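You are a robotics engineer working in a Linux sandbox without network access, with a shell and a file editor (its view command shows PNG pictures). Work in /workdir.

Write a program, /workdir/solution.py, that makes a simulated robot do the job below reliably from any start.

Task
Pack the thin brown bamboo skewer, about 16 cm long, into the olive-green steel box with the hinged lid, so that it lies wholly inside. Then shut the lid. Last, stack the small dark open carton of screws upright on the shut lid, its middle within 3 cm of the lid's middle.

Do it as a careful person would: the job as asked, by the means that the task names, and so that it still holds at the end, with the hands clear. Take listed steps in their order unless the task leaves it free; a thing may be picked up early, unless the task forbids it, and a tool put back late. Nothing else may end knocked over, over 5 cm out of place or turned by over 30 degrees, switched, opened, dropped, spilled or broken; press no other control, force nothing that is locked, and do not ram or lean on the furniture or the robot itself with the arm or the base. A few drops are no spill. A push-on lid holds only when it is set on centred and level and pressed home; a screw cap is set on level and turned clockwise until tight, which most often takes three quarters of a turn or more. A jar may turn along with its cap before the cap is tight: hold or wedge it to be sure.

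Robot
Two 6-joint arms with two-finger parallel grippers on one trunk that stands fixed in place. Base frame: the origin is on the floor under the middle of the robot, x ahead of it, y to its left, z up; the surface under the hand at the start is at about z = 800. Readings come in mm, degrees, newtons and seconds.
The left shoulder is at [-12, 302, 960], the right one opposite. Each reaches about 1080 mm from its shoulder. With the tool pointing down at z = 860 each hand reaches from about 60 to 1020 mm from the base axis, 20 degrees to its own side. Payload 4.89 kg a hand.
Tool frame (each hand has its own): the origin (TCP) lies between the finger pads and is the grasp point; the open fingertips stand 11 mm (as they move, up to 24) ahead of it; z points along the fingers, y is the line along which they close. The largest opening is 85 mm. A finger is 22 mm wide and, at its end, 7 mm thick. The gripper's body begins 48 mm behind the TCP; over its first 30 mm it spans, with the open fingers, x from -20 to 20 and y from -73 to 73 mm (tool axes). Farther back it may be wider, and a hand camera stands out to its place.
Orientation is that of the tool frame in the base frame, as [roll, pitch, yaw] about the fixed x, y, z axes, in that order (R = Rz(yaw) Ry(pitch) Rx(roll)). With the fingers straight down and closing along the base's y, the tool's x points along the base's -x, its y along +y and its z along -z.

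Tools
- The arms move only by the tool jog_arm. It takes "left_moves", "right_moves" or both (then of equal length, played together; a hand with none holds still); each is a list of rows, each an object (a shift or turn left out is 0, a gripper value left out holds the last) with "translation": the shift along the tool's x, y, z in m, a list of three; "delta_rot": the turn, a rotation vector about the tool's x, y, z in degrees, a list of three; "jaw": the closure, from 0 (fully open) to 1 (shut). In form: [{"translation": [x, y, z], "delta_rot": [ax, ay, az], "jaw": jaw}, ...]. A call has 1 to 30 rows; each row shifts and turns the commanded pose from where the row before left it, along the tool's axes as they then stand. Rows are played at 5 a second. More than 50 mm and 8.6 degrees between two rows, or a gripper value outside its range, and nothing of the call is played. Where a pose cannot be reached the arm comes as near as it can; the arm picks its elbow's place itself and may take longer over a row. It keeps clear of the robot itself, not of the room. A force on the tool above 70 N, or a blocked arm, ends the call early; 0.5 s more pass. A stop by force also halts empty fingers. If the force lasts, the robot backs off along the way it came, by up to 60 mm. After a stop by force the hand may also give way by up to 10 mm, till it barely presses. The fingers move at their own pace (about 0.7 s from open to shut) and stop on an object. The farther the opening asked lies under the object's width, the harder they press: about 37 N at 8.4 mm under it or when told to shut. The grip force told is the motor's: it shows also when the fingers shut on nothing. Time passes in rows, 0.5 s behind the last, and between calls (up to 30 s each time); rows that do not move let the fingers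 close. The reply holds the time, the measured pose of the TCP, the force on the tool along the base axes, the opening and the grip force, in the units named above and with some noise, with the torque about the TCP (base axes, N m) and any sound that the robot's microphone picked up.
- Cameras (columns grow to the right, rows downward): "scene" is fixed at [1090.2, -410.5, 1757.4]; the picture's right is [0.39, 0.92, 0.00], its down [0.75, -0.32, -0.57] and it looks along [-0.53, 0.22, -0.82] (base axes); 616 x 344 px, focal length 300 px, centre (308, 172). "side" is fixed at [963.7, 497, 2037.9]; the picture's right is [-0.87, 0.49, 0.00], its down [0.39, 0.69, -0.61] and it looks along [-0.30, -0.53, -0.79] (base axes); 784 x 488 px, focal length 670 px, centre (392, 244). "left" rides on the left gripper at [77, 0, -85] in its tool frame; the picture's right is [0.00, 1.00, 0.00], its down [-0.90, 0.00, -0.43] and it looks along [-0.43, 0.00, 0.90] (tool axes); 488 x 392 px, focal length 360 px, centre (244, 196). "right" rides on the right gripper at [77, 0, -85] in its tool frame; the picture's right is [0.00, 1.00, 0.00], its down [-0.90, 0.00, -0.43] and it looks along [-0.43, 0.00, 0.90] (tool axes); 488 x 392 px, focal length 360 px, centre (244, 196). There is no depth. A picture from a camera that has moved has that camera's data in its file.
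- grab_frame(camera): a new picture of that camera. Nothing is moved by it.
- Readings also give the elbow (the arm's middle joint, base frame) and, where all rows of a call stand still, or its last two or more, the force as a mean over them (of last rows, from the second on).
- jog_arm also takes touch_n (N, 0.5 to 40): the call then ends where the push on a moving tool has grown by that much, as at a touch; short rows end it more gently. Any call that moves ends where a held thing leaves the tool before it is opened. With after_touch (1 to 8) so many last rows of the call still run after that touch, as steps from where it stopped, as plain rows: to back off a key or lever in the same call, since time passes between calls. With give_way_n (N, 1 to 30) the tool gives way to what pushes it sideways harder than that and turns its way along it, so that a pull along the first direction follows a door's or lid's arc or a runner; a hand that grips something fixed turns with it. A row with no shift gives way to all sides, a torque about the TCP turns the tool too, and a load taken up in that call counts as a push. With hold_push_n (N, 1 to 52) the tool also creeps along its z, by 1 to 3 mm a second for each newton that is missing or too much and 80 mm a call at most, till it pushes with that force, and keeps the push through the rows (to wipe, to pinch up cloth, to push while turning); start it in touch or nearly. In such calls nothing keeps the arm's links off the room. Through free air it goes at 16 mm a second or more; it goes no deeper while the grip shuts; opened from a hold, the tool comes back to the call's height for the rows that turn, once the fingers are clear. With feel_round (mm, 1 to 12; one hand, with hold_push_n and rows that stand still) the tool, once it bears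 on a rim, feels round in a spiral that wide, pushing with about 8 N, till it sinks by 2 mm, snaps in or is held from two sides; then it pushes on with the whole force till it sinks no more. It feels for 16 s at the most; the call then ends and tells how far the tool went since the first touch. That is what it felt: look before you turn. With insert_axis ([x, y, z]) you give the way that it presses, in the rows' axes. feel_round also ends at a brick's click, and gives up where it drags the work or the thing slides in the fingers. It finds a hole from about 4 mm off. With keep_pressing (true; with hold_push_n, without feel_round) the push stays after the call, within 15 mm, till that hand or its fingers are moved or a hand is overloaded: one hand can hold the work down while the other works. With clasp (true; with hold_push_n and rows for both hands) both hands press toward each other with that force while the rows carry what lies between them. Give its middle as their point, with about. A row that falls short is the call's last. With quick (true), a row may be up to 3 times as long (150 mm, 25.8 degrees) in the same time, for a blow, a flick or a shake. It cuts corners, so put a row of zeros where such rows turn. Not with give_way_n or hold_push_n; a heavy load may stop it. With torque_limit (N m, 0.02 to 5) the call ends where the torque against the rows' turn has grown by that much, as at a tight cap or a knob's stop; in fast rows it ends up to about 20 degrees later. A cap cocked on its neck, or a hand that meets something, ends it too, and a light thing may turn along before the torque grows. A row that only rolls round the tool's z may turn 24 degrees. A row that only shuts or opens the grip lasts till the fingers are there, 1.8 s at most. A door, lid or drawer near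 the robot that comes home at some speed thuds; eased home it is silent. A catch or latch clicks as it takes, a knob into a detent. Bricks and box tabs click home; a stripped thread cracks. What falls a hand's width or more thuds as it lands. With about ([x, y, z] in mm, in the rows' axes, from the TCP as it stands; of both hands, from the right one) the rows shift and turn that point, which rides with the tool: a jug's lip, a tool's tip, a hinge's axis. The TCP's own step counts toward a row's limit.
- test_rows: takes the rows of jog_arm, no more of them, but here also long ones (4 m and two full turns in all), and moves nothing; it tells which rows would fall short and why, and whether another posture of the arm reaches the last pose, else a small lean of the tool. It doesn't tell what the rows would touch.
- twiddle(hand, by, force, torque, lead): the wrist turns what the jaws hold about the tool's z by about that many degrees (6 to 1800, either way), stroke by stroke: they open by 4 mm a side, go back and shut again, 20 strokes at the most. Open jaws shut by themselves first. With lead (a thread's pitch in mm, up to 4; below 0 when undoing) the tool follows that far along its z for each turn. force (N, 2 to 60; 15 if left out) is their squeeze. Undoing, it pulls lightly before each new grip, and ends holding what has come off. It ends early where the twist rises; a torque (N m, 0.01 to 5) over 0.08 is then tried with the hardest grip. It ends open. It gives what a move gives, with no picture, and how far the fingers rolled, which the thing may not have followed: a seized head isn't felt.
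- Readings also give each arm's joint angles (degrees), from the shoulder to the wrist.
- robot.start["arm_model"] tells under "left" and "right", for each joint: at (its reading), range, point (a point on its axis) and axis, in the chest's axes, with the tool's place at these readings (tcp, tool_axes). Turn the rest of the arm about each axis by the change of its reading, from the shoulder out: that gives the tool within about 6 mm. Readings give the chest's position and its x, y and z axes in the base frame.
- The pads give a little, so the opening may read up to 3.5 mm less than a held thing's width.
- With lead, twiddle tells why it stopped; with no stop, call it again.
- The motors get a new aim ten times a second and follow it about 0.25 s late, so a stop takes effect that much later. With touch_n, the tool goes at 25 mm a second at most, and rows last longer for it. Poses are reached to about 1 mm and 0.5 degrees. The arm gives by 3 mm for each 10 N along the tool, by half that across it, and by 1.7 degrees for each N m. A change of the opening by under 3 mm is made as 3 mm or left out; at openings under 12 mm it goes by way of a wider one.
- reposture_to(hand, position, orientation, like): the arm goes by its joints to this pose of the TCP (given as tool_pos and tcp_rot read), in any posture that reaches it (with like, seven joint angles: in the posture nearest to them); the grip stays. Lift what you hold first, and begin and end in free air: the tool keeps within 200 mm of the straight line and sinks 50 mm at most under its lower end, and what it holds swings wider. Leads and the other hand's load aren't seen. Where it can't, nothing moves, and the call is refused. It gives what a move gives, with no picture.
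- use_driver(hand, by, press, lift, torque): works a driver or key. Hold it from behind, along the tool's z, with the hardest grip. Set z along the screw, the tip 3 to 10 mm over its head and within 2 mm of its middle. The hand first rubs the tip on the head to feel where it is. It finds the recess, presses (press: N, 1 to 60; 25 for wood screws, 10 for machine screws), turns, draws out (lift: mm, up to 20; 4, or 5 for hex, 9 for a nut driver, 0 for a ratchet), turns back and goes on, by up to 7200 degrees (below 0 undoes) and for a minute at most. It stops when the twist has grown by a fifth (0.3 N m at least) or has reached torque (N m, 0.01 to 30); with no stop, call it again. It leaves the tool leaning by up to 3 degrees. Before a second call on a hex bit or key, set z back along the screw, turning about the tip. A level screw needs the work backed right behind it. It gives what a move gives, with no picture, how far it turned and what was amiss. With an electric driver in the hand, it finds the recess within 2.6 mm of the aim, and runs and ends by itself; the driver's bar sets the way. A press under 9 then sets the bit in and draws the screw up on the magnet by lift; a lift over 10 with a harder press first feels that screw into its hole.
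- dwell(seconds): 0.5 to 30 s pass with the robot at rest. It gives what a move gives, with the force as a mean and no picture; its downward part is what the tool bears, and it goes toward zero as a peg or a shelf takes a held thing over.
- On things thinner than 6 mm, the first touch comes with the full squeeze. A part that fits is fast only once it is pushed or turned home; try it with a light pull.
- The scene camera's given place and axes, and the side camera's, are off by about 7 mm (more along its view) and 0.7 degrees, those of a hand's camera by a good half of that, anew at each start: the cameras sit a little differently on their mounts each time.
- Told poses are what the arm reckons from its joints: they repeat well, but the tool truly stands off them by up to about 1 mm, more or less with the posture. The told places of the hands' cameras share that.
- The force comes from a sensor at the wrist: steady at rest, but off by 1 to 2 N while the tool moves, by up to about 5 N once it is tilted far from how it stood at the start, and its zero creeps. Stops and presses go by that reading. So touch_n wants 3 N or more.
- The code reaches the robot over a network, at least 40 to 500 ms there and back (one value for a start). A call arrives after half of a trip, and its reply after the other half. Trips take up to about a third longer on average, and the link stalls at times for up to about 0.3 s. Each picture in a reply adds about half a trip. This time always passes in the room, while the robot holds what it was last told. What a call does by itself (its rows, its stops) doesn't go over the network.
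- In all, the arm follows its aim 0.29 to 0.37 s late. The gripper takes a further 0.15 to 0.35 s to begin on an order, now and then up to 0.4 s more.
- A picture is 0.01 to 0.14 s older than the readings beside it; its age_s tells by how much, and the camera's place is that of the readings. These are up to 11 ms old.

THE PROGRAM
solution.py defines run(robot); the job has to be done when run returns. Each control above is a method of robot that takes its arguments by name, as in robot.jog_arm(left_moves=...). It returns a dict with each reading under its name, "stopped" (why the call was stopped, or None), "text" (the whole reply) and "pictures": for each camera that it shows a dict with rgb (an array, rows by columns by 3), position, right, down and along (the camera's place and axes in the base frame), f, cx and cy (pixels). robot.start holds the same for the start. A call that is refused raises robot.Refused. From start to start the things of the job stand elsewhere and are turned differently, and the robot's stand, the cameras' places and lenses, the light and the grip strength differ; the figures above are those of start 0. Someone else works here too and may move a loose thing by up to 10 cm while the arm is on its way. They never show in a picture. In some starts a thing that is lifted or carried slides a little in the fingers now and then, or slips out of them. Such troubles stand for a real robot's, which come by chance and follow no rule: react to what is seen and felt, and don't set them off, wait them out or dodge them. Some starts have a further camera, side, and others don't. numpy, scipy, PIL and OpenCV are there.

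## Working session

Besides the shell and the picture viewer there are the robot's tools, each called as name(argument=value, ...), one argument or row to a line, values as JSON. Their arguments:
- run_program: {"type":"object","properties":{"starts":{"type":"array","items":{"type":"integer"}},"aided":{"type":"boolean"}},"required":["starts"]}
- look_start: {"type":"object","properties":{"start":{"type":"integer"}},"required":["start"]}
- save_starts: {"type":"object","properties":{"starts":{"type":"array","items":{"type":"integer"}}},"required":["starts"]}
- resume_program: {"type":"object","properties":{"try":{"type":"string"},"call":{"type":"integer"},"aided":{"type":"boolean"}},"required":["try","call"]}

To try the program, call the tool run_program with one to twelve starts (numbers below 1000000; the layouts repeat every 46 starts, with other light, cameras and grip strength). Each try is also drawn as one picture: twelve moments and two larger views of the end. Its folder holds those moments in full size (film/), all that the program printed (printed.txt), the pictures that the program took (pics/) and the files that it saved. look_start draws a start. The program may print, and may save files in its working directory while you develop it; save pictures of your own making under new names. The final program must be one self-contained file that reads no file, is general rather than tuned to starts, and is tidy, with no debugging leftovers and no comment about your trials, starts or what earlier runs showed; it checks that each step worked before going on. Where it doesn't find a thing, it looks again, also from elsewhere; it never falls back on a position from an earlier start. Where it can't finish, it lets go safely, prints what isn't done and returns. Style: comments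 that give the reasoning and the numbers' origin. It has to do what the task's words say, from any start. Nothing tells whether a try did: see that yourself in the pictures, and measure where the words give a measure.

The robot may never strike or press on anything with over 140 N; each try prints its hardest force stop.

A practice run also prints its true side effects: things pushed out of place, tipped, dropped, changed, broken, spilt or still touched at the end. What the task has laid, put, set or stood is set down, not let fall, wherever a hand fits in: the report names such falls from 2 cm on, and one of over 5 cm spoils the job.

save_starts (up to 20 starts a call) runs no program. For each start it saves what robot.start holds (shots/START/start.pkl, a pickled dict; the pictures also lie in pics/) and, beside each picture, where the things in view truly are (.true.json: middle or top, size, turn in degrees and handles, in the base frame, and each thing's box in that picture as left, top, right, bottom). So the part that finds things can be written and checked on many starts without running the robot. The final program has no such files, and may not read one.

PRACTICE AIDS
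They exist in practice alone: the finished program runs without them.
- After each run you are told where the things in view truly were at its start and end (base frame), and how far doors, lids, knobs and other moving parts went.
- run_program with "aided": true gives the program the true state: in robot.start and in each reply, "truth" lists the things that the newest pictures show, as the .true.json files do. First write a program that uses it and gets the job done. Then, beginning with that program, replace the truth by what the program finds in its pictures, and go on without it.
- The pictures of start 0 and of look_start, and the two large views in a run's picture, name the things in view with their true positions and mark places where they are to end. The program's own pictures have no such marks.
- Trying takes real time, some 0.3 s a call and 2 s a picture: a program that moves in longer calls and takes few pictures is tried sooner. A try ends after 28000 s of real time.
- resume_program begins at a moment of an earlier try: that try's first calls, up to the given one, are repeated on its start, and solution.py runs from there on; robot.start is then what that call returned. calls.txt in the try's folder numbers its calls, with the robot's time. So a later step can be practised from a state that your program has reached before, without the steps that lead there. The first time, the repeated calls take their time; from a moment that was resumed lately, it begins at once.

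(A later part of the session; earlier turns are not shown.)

```bash
cd /workdir/dev; ls; wc -l parts/*; cat parts/00_head.py parts/10_see.py
```

```text
build.py
col.py
common.py
devtail.py
e1.py
e2.py
e3.py
ed.py
feas.py
feas2.py
kin.py
lg.py
lib.py
m.py
mot.py
ov.py
parts
q.py
t1.py
x1.py
  131 parts/00_head.py
  337 parts/10_see.py
  150 parts/20_arm.py
   89 parts/30_hand.py
  571 parts/40_job.py
 1278 total
"""Pack the bamboo skewer into the olive steel box, shut the lid, stack the carton of screws on it.

Units are mm, degrees and newtons, in the robot's base frame unless said otherwise.
The file goes from geometry over seeing, arm model and planning to the job itself.
"""
import itertools
from typing import NamedTuple

import cv2
import numpy as np
from scipy.spatial.distance import cdist
from scipy.spatial.transform import Rotation

# ----------------------------------------------------------------------------- shapes
X, Y, Z = np.eye(3)
TABLE_Z = 800.0            # given to within a little; every set-down ends by touch
REACH = ((250, 1100), (-750, 750))   # x and y range of the bench that the arms can serve

SKEWER_LENGTH, SKEWER_RADIUS = 154.0, 2.0

# Box frame: origin on the table under its middle, x along it, y toward the hinge.
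BOX_HALF = np.array([100.0, 60.0, 42.5])
BOX_WALL, BOX_FLOOR = 3.0, 4.0
HINGE = np.array([0.0, 63.0, 86.0])
# Lid frame: origin on the hinge, the box's axes when shut. Open, it rests 105 degrees up.
LID_OPEN = 105.0
LID_MIDDLE, LID_HALF = np.array([0.0, -65.0, 2.5]), np.array([102.0, 62.0, 2.5])
LID_TOP = 91.0             # height of the shut lid's face over the table
OPEN_HEIGHT = 210.0        # of the open lid's edge
BAR = np.array([0.0, -103.0, 32.5])   # middle of the handle's bar
BAR_HALF_LENGTH, BAR_RADIUS = 48.0, 4.0

# The carton is widest half way up; above that it tapers to a pale cut rim.
CARTON_HALF = np.array([56.0, 36.0, 26.0])
RIM_HALF = np.array([46.5, 27.5])
RIM = np.array([(x * RIM_HALF[0], y * RIM_HALF[1], 52.0) for x in (-1, 1) for y in (-1, 1)])

FULL_OPENING = 85.0
PAD_HALF_WIDTH, PAD_THICKNESS = 11.0, 7.0
CAMERA_AT, CAMERA_TILT = np.array([77.0, 0.0, -85.0]), 25.5     # the hand's camera in the tool frame

CLUTTER_Z = TABLE_Z + 110  # other loose things on the bench stay under this
LOOKOUT_X = 760.0          # farther out, lamps and the like may hang over the bench
TRAVEL_STEP = 36.0         # mm a row, that is 180 mm a second
TRAVEL_MARGIN = 25.0
RISE = 145.0               # lifts a thing from the bench over the clutter
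TRIES = 6                  # for each of the three steps
SELF_MARGIN = 15.0         # the controller keeps about this far from the robot's own parts


def tip_length(opening):
    """How far the fingertips stand ahead of the TCP: they swing on 57 mm links, 11 to 24.6 mm."""
    return np.sqrt(57.15 ** 2 - (opening / 2 - 5.2) ** 2) - 32.3


# ----------------------------------------------------------------------------- geometry
def unit(v):
    return np.asarray(v, float) / np.linalg.norm(v)


def rot(axis, degrees):
    x, y, z = axis
    k = np.array([[0, -z, y], [z, 0, -x], [-y, x, 0]])
    a = np.radians(degrees)
    return np.eye(3) + np.sin(a) * k + (1 - np.cos(a)) * k @ k


def turn_between(a, b):
    """Rotation vector in degrees, about a's own axes, that turns a into b."""
    return Rotation.from_matrix(a.T @ b).as_rotvec(degrees=True)


def pointing_down(heading):
    """Tool axes with the fingers straight down and the tool's x (camera side) along heading."""
    x = unit([heading[0], heading[1], 0.0])
    return np.column_stack([x, np.cross(x, Z), -Z])


class Pose(NamedTuple):
    p: np.ndarray
    R: np.ndarray

    @classmethod
    def upright(cls, x, y, z, yaw):
        return cls(np.array([x, y, z], float), rot(Z, yaw))

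    @property
    def yaw(self):
        return np.degrees(np.arctan2(self.R[1, 0], self.R[0, 0]))

    def at(self, local):
        return np.asarray(local, float) @ self.R.T + self.p

    def local(self, points):
        return (np.asarray(points, float) - self.p) @ self.R

    def __matmul__(self, other):
        return Pose(self.at(other.p), self.R @ other.R)

    @property
    def inverse(self):
        return Pose(-self.p @ self.R, self.R.T)

    def turned(self, axis, degrees):
        return Pose(self.p, self.R @ rot(axis, degrees))

    def shifted(self, by):
        return Pose(self.p + by, self.R)

    def toward(self, other, t):
        turn = Rotation.from_rotvec(turn_between(self.R, other.R) * t, degrees=True)
        return Pose(self.p + (other.p - self.p) * t, self.R @ turn.as_matrix())


def lattice(*axes):
    return np.array(list(itertools.product(*axes)), float)


def corners(middle, half):
    return middle + lattice((-1, 1), (-1, 1), (-1, 1)) * half


def lid_frame(box, angle):
    return Pose(box.at(HINGE), box.R @ rot(X, -angle))


def spun(points, yaws):
    """The points turned about z by each of the yaws: an array yaws x points x 3."""
    return np.stack([points @ rot(Z, yaw).T for yaw in yaws])


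# ----------------------------------------------------------------------------- seeing
def ramp(value, zero, one):
    return np.clip((value - zero) / (one - zero), 0, 1)


def bench_white(rgb):
    """Colour of the white bench in this picture: the brighter half of its nearly grey pixels."""
    px = rgb[::4, ::4].reshape(-1, 3) + 1.0
    grey = px[(px.max(1) < 1.45 * px.min(1)) & (px.mean(1) > 60)]
    if len(grey) < 100:
        return np.full(3, 190.0)
    return np.median(grey[grey.mean(1) >= np.median(grey.mean(1))], axis=0)


class View:
    """One picture with its camera, and maps of the colours that matter."""

    def __init__(self, picture, shift=np.zeros(3), blockers=()):
        """shift corrects the camera's place; blockers are convex solids in front of the lens."""
        self.camera = Pose(np.asarray(picture["position"], float) + shift,
                           np.column_stack([picture[k] for k in ("right", "down", "along")]))
        self.f, self.centre = picture["f"], np.array([picture["cx"], picture["cy"]]) - 0.5
        rgb = cv2.GaussianBlur(np.asarray(picture["rgb"], np.float32), (0, 0), 0.7)
        # Dividing by the bench's white takes out exposure and colour cast.
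        rgb = ((rgb + 4) / (bench_white(rgb) + 4)).astype(np.float32)
        self.light = np.ascontiguousarray(rgb[..., 1])
        red, blue = np.log(rgb[..., 0] / self.light), np.log(rgb[..., 2] / self.light)
        # In log ratios to green, (red, blue) is about (-0.04, -0.25) for the olive paint,
        # (0.25, -0.4) for bamboo and the wooden floor, and (0, 0) for all grey things.
        self.olive = (ramp(blue, -0.04, -0.14) * ramp(red, 0.12, 0.05) * ramp(red, -0.22, -0.14)
                      * ramp(self.light, 0.9, 0.75))
        self.brown = np.clip(np.minimum(red, -0.8 * blue), 0, 0.3)
        self.dark = ramp(self.light, 0.8, 0.5)
        self.grey = ramp(np.hypot(red, blue), 0.2, 0.1)
        self.free = np.ones(self.light.shape, np.float32)
        for solid in blockers:
            cv2.fillConvexPoly(self.free, cv2.convexHull(np.int32(self.project(solid))), 0)

    def project(self, points):
        c = self.camera.local(points)
        return self.centre + self.f * c[..., :2] / np.maximum(c[..., 2:], 1.0)

    def pixels(self, image, uv):
        """Bilinear values of image at the pixel places uv; 0 outside the picture."""
        flat = np.clip(uv, -10, 10000).reshape(-1, 2).astype(np.float32)
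        rows = np.resize(flat, (len(flat) // 1000 + 1, 1000, 2))    # remap wants a 2-d block
        values = cv2.remap(np.float32(image), rows, None, cv2.INTER_LINEAR)
        return values.ravel()[:len(flat)].reshape(uv.shape[:-1])

    def sample(self, image, points):
        return self.pixels(image, self.project(points))

    def sees(self, points):
        return self.sample(self.free, points) > 0.99

    def bare(self, points):
        """Whether all the points show as white bench, if need be in shadow."""
        return self.sample(self.free * self.grey * (self.light > 0.55), points).min() > 0.6


def outline(view, solids):
    """Points on the visible silhouette of the convex solids, and its outward picture normals."""
    flat = [view.project(s).astype(np.float32) for s in solids]
    hulls = [cv2.convexHull(uv, returnPoints=False).ravel() for uv in flat]
    points, normals = [np.zeros((0, 3))], [np.zeros((0, 2))]
    for k, (solid, uv, hull) in enumerate(zip(solids, flat, hulls)):
        others = [flat[m][hulls[m]] for m in range(len(solids)) if m != k]
        for i, j in zip(hull, np.roll(hull, -1)):
            count = min(int(np.linalg.norm(uv[j] - uv[i]) / 5), 60)      # a point in 5 pixels
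            if count < 2:
                continue
            normal = unit([uv[j, 1] - uv[i, 1], uv[i, 0] - uv[j, 0]])
            normal *= np.sign(normal @ (uv[i] - uv.mean(0)))
            edge = np.linspace(solid[i], solid[j], count + 2)[1:-1]
            beyond = view.project(edge) + 3 * normal
            keep = view.pixels(view.free, beyond) * view.pixels(view.free, beyond - 6 * normal) > 0.99
            for other in others:
                keep &= [cv2.pointPolygonTest(other, tuple(b), False) < 0 for b in beyond]
            points.append(edge[keep])
            normals.append(np.tile(normal, (keep.sum(), 1)))
    return np.vstack(points), np.vstack(normals)


def step_edge(view, image):
    """Edge measure: how much higher image is just inside the outline than just outside it."""
    return lambda uv, normals, gap: view.pixels(image, uv - gap * normals) - view.pixels(image, uv + gap * normals)


def rim_edge(view):
    """Edge measure: how much lighter it is on the outline, which may be a thin line, than inside it."""
    def measure(uv, normals, gap):
        line = np.max([view.pixels(view.light, uv + k * (gap - 1) * normals) for k in (-1, -0.5, 0, 0.5, 1)], axis=0)
        return line - view.pixels(view.light, uv - (1.3 * gap + 2) * normals)
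    return measure


def contrast(view, edge, points, normals, gap):
    """The edge measure at each point of an outline, taken gap pixels wide; 0 where it is hidden."""
    uv = view.project(points)
    seen = view.pixels(view.free, uv + gap * normals) * view.pixels(view.free, uv - gap * normals)
    return seen * edge(uv, normals, gap)


def fit_outline(view, edge, shape, pose, span, enough):
    """Slide and turn an upright thing by up to about span till its outline lies on edges.

    shape(pose) gives its convex solids; a contrast over enough counts no more. Returns the pose,
    and the contrast and place in the thing's frame of each point of the outline.
    """
    step = span / 4
    per_mm = view.f / max(view.camera.local(pose.p)[2], 50.0)
    for reach in (4, 2, 2, 2, 2, 2):
        points, normals = outline(view, shape(pose))
        if len(points) < 12:
            return pose, np.zeros(0), np.zeros((0, 3))
        gap = np.clip(0.8 * step * per_mm, 1.2, 8)       # wide enough to bridge a step of the search
        ticks = np.arange(-reach, reach + 1) * step
        yaws = np.degrees(ticks / np.linalg.norm((points - pose.p)[:, :2], axis=1).max())
        shifts = lattice(ticks, ticks, [0])
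        moved = spun(points - pose.p, yaws)[:, None] + (pose.p + shifts)[None, :, None]
        score = np.clip(contrast(view, edge, moved, normals, gap), -0.1, enough).mean(-1)
        i, j = np.unravel_index(score.argmax(), score.shape)
        pose = Pose(pose.p + shifts[j], rot(Z, yaws[i]) @ pose.R)
        step /= 2
    points, normals = outline(view, shape(pose))
    return pose, contrast(view, edge, points, normals, 1 + 1.6 * per_mm), pose.local(points)


def finger_solids(tool, opening, margin=0.0):
    """The two finger pads; with a margin, all that the fingers may hide from the hand's camera."""
    solids = []
    for sign in (-1, 1):
        inner, tip = opening / 2 - margin, tip_length(opening) + margin
        ends = (-PAD_HALF_WIDTH - margin, PAD_HALF_WIDTH + margin)
        points = lattice(ends, (inner, inner + PAD_THICKNESS + 3 * margin), (tip - 25, tip))
        if margin:
            points = np.vstack([points, lattice((-20, 20), (inner - 12, 75), (-45,))])
        solids.append(tool.at(points * [1, sign, 1]))
    return solids


def camera_shift(picture, tool, opening):
    """Error of the hand camera's told place, in tool axes, from where the finger pads show.

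    The mount is off by some 4 mm, as much as the play of the grasps. Returns the shift and the
    share of the pads' outline that was found.
    """
    view = View(picture)
    points, normals = outline(view, finger_solids(tool, opening))
    # Only the tips and the pads' far inner edges stand out against the background.
    local = tool.local(points)
    keep = (local[:, 2] > tip_length(opening) - 0.1) | (
        (local[:, 0] < 0) & (np.abs(local[:, 1]) < opening / 2 + 0.1))
    points, normals = points[keep], normals[keep]
    edge, shift = step_edge(view, -view.light), np.zeros(3)
    for step, reach in ((1.5, 7), (0.7, 2), (0.35, 2), (0.17, 2)):
        ticks = np.arange(-reach, reach + 1) * step
        shifts = shift + lattice(ticks, ticks, ticks)
        found = contrast(view, edge, points - (shifts @ tool.R.T)[:, None], normals, 1 + 2 * step)
        best = np.clip(found, -0.1, 0.25).mean(1).argmax()
        shift = shifts[best]
    return shift, np.mean(found[best] > 0.1)


def agreed(views, image_of, points):
    """Mean of image_of(view) at the points over the views that show them; 0 where none does."""
    seen = sum(v.sees(points).astype(float) for v in views)
    return sum(v.sample(image_of(v) * v.free, points) for v in views) / np.maximum(seen, 1)


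def best_places(score_at, seeds, yaws, apart, least):
    """Up to four distinct poses that score_at(places, yaw) rates over least, best first."""
    score = np.array([score_at(seeds, yaw) for yaw in yaws]) if len(seeds) else np.zeros(0)
    found = []
    while len(found) < 4 and score.size and score.max() > least:
        i, j = np.unravel_index(score.argmax(), score.shape)
        found.append(Pose.upright(*seeds[j], yaws[i]))
        alike = np.cos(np.radians(yaws - yaws[i])) > np.cos(np.radians(apart[1]))
        score[np.outer(alike, np.linalg.norm(seeds - seeds[j], axis=1) < apart[0])] = 0
    return found


def bench_grid(step, z):
    return lattice(np.arange(*REACH[0], step), np.arange(*REACH[1], step), [z])


def box_solids(box, angle):
    return [box.at(corners(Z * BOX_HALF[2], BOX_HALF)),
            lid_frame(box, angle).at(corners(LID_MIDDLE, LID_HALF))]


def guess_box(views, angle):
    """Rough poses of the box, best first: where its body and lid would be olive in all views."""
    body = lattice((-92, -46, 0, 46, 92), (-52, 0, 52), (8, 45, 80))
    plate = LID_MIDDLE + lattice((-92, -46, 0, 46, 92), (-52, -20, 20, 50), (0,))
    model = np.vstack([body, lid_frame(Pose(np.zeros(3), np.eye(3)), angle).at(plate)])
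    grid = bench_grid(10, TABLE_Z)
    core = agreed(views, lambda v: v.olive, grid[:, None] + lattice((-25, 25), (-25, 25), (30, 60))).mean(1)
    seeds = grid[core > max(0.25, 0.6 * core.max())]

    def score_at(places, yaw):
        return agreed(views, lambda v: v.olive, places[:, None] + model @ rot(Z, yaw).T).mean(1)

    return best_places(score_at, seeds, np.arange(0, 360, 6), (150, 60), 0.3)


def fit_box(view, box, angle, span):
    """The box's pose in a near view, and the share of its outline that shows as an edge."""
    # Olive parts it from the floor; darkness from the bench where glare washes the colour out.
    image = 0.6 * view.olive + 0.8 * np.clip(1 - view.light, 0, 0.7)
    box, found, _ = fit_outline(view, step_edge(view, image), lambda pose: box_solids(pose, angle), box, span, 0.5)
    return box, (np.mean(found > 0.25) if len(found) >= 30 else 0.0)


def guess_carton(views, z=TABLE_Z):
    """Rough poses of dark grey things of the carton's size with bare bench round them, best first."""
    inside = lattice((-42, -14, 14, 42), (-22, 0, 22), (10, 40))
    around = np.vstack([lattice((-45, -15, 15, 45), (-50, 50), (0,)), lattice((-70, 70), (-25, 0, 25), (0,))])
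    grid = bench_grid(8, z)
    core = agreed(views, lambda v: v.dark * v.grey, grid[:, None] + lattice((-12, 12), (-12, 12), (10, 40)))
    seeds = grid[core.mean(1) > 0.55]

    def score_at(places, yaw):
        turned = rot(Z, yaw).T
        full = agreed(views, lambda v: v.dark * v.grey, places[:, None] + inside @ turned).mean(1)
        # The thing itself hides the bench behind it, so one view that shows it bare is enough.
        bare = np.max([v.sample(1 - v.dark * v.grey, places[:, None] + around @ turned) for v in views], axis=0)
        return full * bare.mean(1) ** 2

    return best_places(score_at, seeds, np.arange(0, 180, 15), (70, 180), 0.3)


def fit_carton(view, carton, span):
    """The carton's pose from its pale rim round the dark inside, and the share found of the worst side."""
    carton, found, local = fit_outline(view, rim_edge(view), lambda pose: [pose.at(RIM)], carton, span, 0.35)
    sides = [sign * local[:, k] > RIM_HALF[k] - 0.1 for k in (0, 1) for sign in (-1, 1)]
    return carton, min(np.mean(found[side] > 0.08) if side.sum() >= 4 else 0.0 for side in sides)


class Stick(NamedTuple):
    """A straight brown stretch: its two ends, and for each whether it was seen to end there."""
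    ends: np.ndarray
    closed: tuple

    @property
    def length(self):
        return np.linalg.norm(self.ends[1] - self.ends[0])

    @property
    def middle(self):
        return self.ends.mean(0)

    @property
    def direction(self):
        return unit(self.ends[1] - self.ends[0])

    @property
    def pose(self):
        """Its frame on the bench."""
        return Pose.upright(*self.middle[:2], TABLE_Z, np.degrees(np.arctan2(*self.direction[1::-1])))


def trace_stick(view, start, direction, normal):
    """Follow a thin brown line that passes near start, in the plane with this normal."""
    along, across = np.arange(-200.0, 201.0), np.arange(-6, 6.1, 0.5)
    for _ in range(3):
        sideways = np.cross(normal, direction)
        strip = start + along[:, None, None] * direction + across[:, None] * sideways
        brown = view.sample(view.brown, strip)
        flank = np.maximum(brown[:, :3].mean(1), brown[:, -3:].mean(1))
        ridge = np.maximum(brown - flank[:, None], 0)
        seen = view.sees(strip[:, 8:17]).all(1)
        height = ridge[:, 6:19].max(1) * seen
        level = np.percentile(height[np.abs(along) < 25], 75)
        if level < 0.04:
            return None
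        # Glare may break the line for a few mm; longer gaps end it.
        on = cv2.morphologyEx(np.uint8(height > 0.35 * level)[:, None], cv2.MORPH_CLOSE, np.ones((9, 1))).ravel()
        runs = np.split(np.flatnonzero(on), np.flatnonzero(np.diff(np.flatnonzero(on)) > 1) + 1)
        run = max(runs, key=lambda r: np.sum(np.abs(along[r]) < 40))
        if len(run) < 25:
            return None
        weight = ridge[run] ** 2
        offset = weight @ across / (weight.sum(1) + 1e-9)
        slope, intercept = np.polyfit(along[run], offset, 1, w=height[run] + 1e-6)
        ends = np.array([start + s * direction + (intercept + slope * s) * sideways for s in along[run[[0, -1]]]])
        start, direction = ends.mean(0), unit(ends[1] - ends[0])
    if np.percentile(np.abs(offset - intercept - slope * along[run]), 85) > 1.2:
        return None                                        # bent like a wire
    closed = (bool(seen[max(run[0] - 6, 0)]), bool(seen[min(run[-1] + 6, len(along) - 1)]))
    return Stick(ends, closed)


def find_sticks(view, z, centre, radius):
    """Thin straight brown lines at height z within radius of centre, the skewer's length first."""
    ticks = np.arange(-radius, radius, 1.5)
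    plane = np.stack(np.broadcast_arrays(centre[0] + ticks[:, None], centre[1] + ticks, z), -1)
    brown = view.sample(view.brown * view.free, plane)
    # A top-hat 13 mm wide keeps thin lines and drops wide brown things such as the floor.
    thin = cv2.morphologyEx(brown, cv2.MORPH_TOPHAT, cv2.getStructuringElement(cv2.MORPH_ELLIPSE, (9, 9)))
    count, labels, stats, _ = cv2.connectedComponentsWithStats(np.uint8(thin > 0.05))
    sticks = []
    for k in range(1, count):
        if np.hypot(*stats[k, 2:4]) * 1.5 < 30:
            continue
        points = plane[labels == k]
        direction = np.linalg.svd(points - points.mean(0), full_matrices=False)[2][0]
        stick = trace_stick(view, points.mean(0), direction, Z)
        if stick and 50 < stick.length < SKEWER_LENGTH + 20:
            sticks.append(stick)
    return sorted(sticks, key=lambda s: abs(s.length - SKEWER_LENGTH))


def held_skewer(view, tool, held):
    """The skewer's pose in the tool frame, corrected by where its end on the camera's side shows."""
    skewer = tool @ held
    direction = skewer.R[:, 0]
    fingers = skewer.at([held.inverse.p[0], 0, SKEWER_RADIUS])
    stick = trace_stick(view, fingers + 45 * direction, direction, skewer.R[:, 2])
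    if stick is None:
        return held
    # 3 mm are added for a point that tapers out of sight. An end beyond the picture gives only a bound.
    slide = skewer.local(stick.ends[1])[0] + 3 - SKEWER_LENGTH / 2
    return held @ Pose.upright(slide if stick.closed[1] else max(slide, 0), 0, 0, 0)


def held_carton(view, tool, held):
    """The carton's pose in the tool frame, corrected by where its rim shows across the camera's side."""
    slides = np.arange(-25, 25.1, 0.5)
    carton = tool @ held
    edge = lattice([RIM_HALF[0]], np.linspace(-20, 20, 21), [RIM[0, 2]])
    found = np.array([np.median(view.sample(view.light, carton.at(edge + slide * X))) for slide in slides])
    # The rim is the first pale line beyond the dark inside.
    pale = np.flatnonzero(found > np.median(found[:20]) + 0.25)
    return held @ Pose.upright(slides[pale[0]], 0, 0, 0) if len(pale) else held
```

```bash
cd /workdir/dev; cat parts/20_arm.py parts/30_hand.py
```

```text
# ----------------------------------------------------------------------------- arm model
# Moving parts are rows of balls (x, y, z, radius); an obstacle is a function that gives the
# distance of points from it.
def beads(a, b, radius):
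    count = int(1.5 * np.linalg.norm(np.subtract(b, a)) / radius) + 2
    return np.column_stack([np.linspace(a, b, count), np.full(count, radius)])


def carried(balls, pose):
    return np.column_stack([pose.at(balls[:, :3]), balls[:, 3]])


def hand_balls(opening):
    """Palm, camera, cable block and finger linkages in the tool frame."""
    tip, half = tip_length(opening), opening / 2
    parts = [beads((0, 0, -88), (0, 0, -160), 38), beads((83, 0, -99), (45, 0, -130), 26),
             beads((-60, 0, -150), (-30, 0, -150), 25)]
    for x, sign in lattice((-7, 7), (-1, 1)):
        line = np.array([(x, half + 3, tip - 4), (x, half + 8, tip - 30), (x, half + 26, tip - 51),
                         (x, 55 + half / 6, -63 - half / 2)]) * [1, sign, 1]
        parts += [beads(a, b, 4.5) for a, b in zip(line, line[1:])]
    return np.vstack(parts)


def block(pose, middle, half):
    def distance(points):
        beyond = np.abs(pose.local(points) - middle) - half
        return np.linalg.norm(np.maximum(beyond, 0), axis=1) + np.minimum(beyond.max(1), 0)
    return distance


def cloud(balls):
    return lambda points: (cdist(points, balls[:, :3]) - balls[:, 3]).min(1)


def below(z):
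    return lambda points: points[:, 2] - z


def lid_obstacles(box, angle):
    lid = lid_frame(box, angle)
    return [block(lid, LID_MIDDLE, LID_HALF),
            block(lid, BAR - 14 * Z, [BAR_HALF_LENGTH, BAR_RADIUS, 14 + BAR_RADIUS])]   # bar and its legs


class Chain:
    """Kinematics of one arm, from the joint axes that the robot tells."""

    def __init__(self, start, side):
        model = start["arm_model"][side]
        chest = Pose(np.array(start["chest position"], float), np.array(start["chest axes"]).T)
        self.real = [i for i, (low, high) in enumerate(model["range"]) if high > low]
        self.home = np.array(model["at"])[self.real]
        self.points = chest.at(np.array(model["point"])[self.real])
        self.axes = [unit(chest.R @ model["axis"][i]) for i in self.real]
        axes = Rotation.from_matrix(chest.R @ np.array(model["tool_axes"]).T).as_matrix()
        self.tool, self.base = Pose(chest.at(model["tcp"]), axes), self.points[0]
        self.limits = np.array(model["range"])[self.real] + [6, -6]
        self.limits[2, 0] = 16       # so bent, the elbow keeps more reach in hand than the model errs
        self.limits[4] = 30, 150     # the wrist stays well away from its singular postures

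    def forward(self, joints):
        """The tool's pose, and a point and the axis of each joint."""
        link, points, axes = Pose(np.zeros(3), np.eye(3)), [], []
        for point, axis, change in zip(self.points, self.axes, joints - self.home):
            points.append(link.at(point))
            axes.append(link.R @ axis)
            turn = rot(axis, change)
            link = Pose(link.at(point - turn @ point), link.R @ turn)
        return Pose(link.at(self.tool.p), link.R @ self.tool.R), np.array(points), np.array(axes)

    def solve(self, goal, near=None):
        """Joints for the goal, found on from near or else in the starting posture; None if out of reach."""
        joints = self.home.copy() if near is None else near.copy()
        if near is None:
            bearing = [np.degrees(np.arctan2(*(pose.p - self.base)[1::-1])) for pose in (self.tool, goal)]
            joints[0] += (bearing[1] - bearing[0]) * self.axes[0][2]
            tool, _, axes = self.forward(joints)
            joints[5] += tool.R @ turn_between(tool.R, goal.R) @ axes[5]
        for _ in range(25):
            tool, points, axes = self.forward(joints)
            # A radian counts as 200 mm, the length of the hand.
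            error = np.r_[goal.p - tool.p, 200 * tool.R @ np.radians(turn_between(tool.R, goal.R))]
            if np.abs(error).max() < 0.3:
                if near is None:
                    joints[5] = (joints[5] + 180) % 360 - 180
                return joints if np.all((joints > self.limits[:, 0]) & (joints < self.limits[:, 1])) else None
            jacobian = np.column_stack([np.cross(axes, tool.p - points), 200 * axes])
            step = np.degrees(jacobian @ np.linalg.solve(jacobian.T @ jacobian + 50 * np.eye(6), error))
            joints += step * min(1, 30 / np.abs(step).max())
            joints[2] = max(joints[2], 2)
        return None

    def balls(self, joints, hand):
        """Balls of the column and upper arm, of the forearm, and of the wrist with the given hand."""
        tool, points, axes = self.forward(joints)
        elbow = points[2] + axes[1] * ((points[1] - points[2]) @ axes[1])
        flange = points[5] - 100 * tool.R[:, 2]
        upper = [beads(self.base - 150 * Z, self.base, 65), beads(self.base, points[1], 62),
                 beads(points[1], elbow, 52), beads(elbow, points[2], 58)]
        wrist = [beads(points[3], points[4], 44), beads(points[4], flange, 44), beads(flange, points[5], 42)]
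        return np.vstack(upper), beads(points[2], points[3], 42), np.vstack(wrist + [carried(hand, tool)])

    def room(self, joints, hand, obstacles):
        """Distances of the arm, from its elbow on, from each of the obstacles and from itself."""
        upper, forearm, end = self.balls(joints, hand)
        moving = np.vstack([upper[-3:], forearm, end])
        return np.array([*((obstacle(moving[:, :3]) - moving[:, 3]).min() for obstacle in obstacles),
                         (cloud(upper)(end[:, :3]) - end[:, 3]).min() - SELF_MARGIN,
                         (cloud(forearm)(end[-len(hand):, :3]) - hand[:, 3]).min()])

    def can_follow(self, poses, hand, obstacles, margin, joints=None):
        """Whether the arm reaches the poses one after the other, with margin of room all the way."""
        for pose in poses:
            joints = self.solve(pose, joints)
            if joints is None or np.any(self.room(joints, hand, obstacles) < margin):
                return False
        return True

    def route(self, joints, start, goal, hand, obstacles):
        """A way through free air: straight, else over the top, drawn in to keep in reach. None if there is none."""
        end = self.solve(goal)
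        if end is None:
            return None
        # The way keeps TRAVEL_MARGIN from each obstacle, or nearly as much as its ends do.
        margin = np.minimum(np.minimum(*(self.room(q, hand, obstacles) for q in (joints, end))) - 4, TRAVEL_MARGIN)
        # The hand turns as it would if the joints ran straight, so the wrist never winds past its stop.
        turns = [self.forward(q)[0].R for q in np.linspace(joints, end, 13)[1:-1]]
        for height, inward in ((0, 0), (190, 0), (270, 0), (270, 90), (340, 0), (340, 170), (0, 170)):
            up, down = (self.lifted(pose, max(TABLE_Z + height - pose.p[2], 0), inward) for pose in (start, goal))
            across = [Pose(p, R) for p, R in zip(np.linspace(up.p, down.p, 13)[1:-1], turns)]
            path = spaced([start, up, *across, down, goal], TRAVEL_STEP)
            if self.can_follow(path, hand, obstacles, margin, joints):
                return path
        return None

    def lifted(self, pose, up, inward=0.0):
        return pose.shifted(up * Z + inward * unit((self.base - pose.p) * [1, 1, 0]))


def spaced(poses, step):
    """Evenly spaced poses along the given ones, without the first: at most step mm and 7 degrees apart."""
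    lengths = [max(np.linalg.norm(b.p - a.p) / step, np.linalg.norm(turn_between(a.R, b.R)) / 7, 1e-6)
               for a, b in zip(poses, poses[1:])]
    marks = np.r_[0, np.cumsum(lengths)]
    places = np.interp(np.linspace(0, marks[-1], int(marks[-1]) + 2)[1:], marks, np.arange(len(poses)))
    legs = np.minimum(places.astype(int), len(poses) - 2)
    return [poses[leg].toward(poses[leg + 1], place - leg) for leg, place in zip(legs, places)]


# ----------------------------------------------------------------------------- moving
class Setback(Exception):
    """A step went wrong in a way that looking again and trying anew may mend."""


class Hand:
    """One arm with its gripper and camera. Moves start from the measured pose, so errors don't add up."""

    def __init__(self, robot, side):
        self.robot, self.side = robot, side
        self.chain = Chain(robot.start, side)
        self.note(robot.start)
        self.load = None            # balls of what it holds, in the tool frame
        self.shift, self.shift_support = np.zeros(3), 0.0
        self.start_view = self.view_of(robot.start)

    def note(self, reply):
        read = {key: np.array(reply[f"{self.side}_{key}"], float)
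                for key in ("tool_pos", "tcp_rot", "joint angles", "force", "grip_width")}
        self.pose = Pose(read["tool_pos"], Rotation.from_euler("xyz", read["tcp_rot"], degrees=True).as_matrix())
        self.joints, self.force = read["joint angles"][self.chain.real], read["force"]
        self.opening = float(read["grip_width"])

    def balls(self, opening=None):
        own = hand_balls(self.opening if opening is None else opening)
        return own if self.load is None else np.vstack([own, self.load])

    def view_of(self, reply):
        picture = reply["pictures"][self.side]
        if self.opening > FULL_OPENING - 2:
            shift, support = camera_shift(picture, self.pose, self.opening)
            if support > max(self.shift_support, 0.6):
                self.shift, self.shift_support = shift, support
        return View(picture, self.pose.R @ self.shift, finger_solids(self.pose, self.opening, 4))

    def look(self):
        return self.view_of(self.robot.grab_frame(camera=self.side))

    def play(self, rows, **guard):
        """Play rows; returns why they were stopped, or None."""
        for first in range(0, len(rows), 30):
            reply = self.robot.jog_arm(**{f"{self.side}_moves": rows[first:first + 30]}, **guard)
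            self.note(reply)
            if reply["stopped"]:
                return reply["stopped"]
        return None

    def follow(self, poses, opening=None, **guard):
        jaw = {} if opening is None else {"jaw": 1 - opening / FULL_OPENING}
        return self.play([{"translation": (a.local(b.p) / 1000).tolist(),
                           "delta_rot": turn_between(a.R, b.R).tolist(), **jaw}
                          for a, b in zip([self.pose, *poses], poses)], **guard)

    def go(self, poses, opening=None):
        """Follow the poses through free air and make sure that the last one is reached."""
        stopped = self.follow(poses, opening)
        if stopped or np.linalg.norm(self.pose.p - poses[-1].p) > 12:
            raise Setback(f"the {self.side} arm fell short of its goal ({stopped or 'out of reach'})")

    def line(self, *goals, step=20, opening=None):
        self.go(spaced([self.pose, *goals], step), opening)

    def probe(self, goal, touch=4, step=4.0):
        """Go straight toward goal; True if the hand touched something on the way."""
        stopped = self.follow(spaced([self.pose, goal], step), touch_n=touch)
        if stopped and "left the tool" in stopped:
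            raise Setback("what the hand held has slipped out")
        return bool(stopped)

    def bear_down(self, depth, push):
        """Lower the hand by up to depth, till it presses on something with push. True if it does."""
        free, goal = self.force[2], self.pose.shifted(-depth * Z)
        for _ in range(4):
            if not self.probe(goal, 3):
                return False
            # At a touch the hand eases off again, and the sensor's noise may feign one.
            for _ in range(5):
                if self.force[2] - free > push:
                    return True
                self.follow([self.pose.shifted(-0.7 * Z)])
        return False

    def grip(self, opening):
        self.play([{"jaw": 1 - opening / FULL_OPENING}])

    def holds(self, width):
        return abs(self.opening - width) < 0.3 * width ** 0.5 + 1.5     # pads give, and card more so
```

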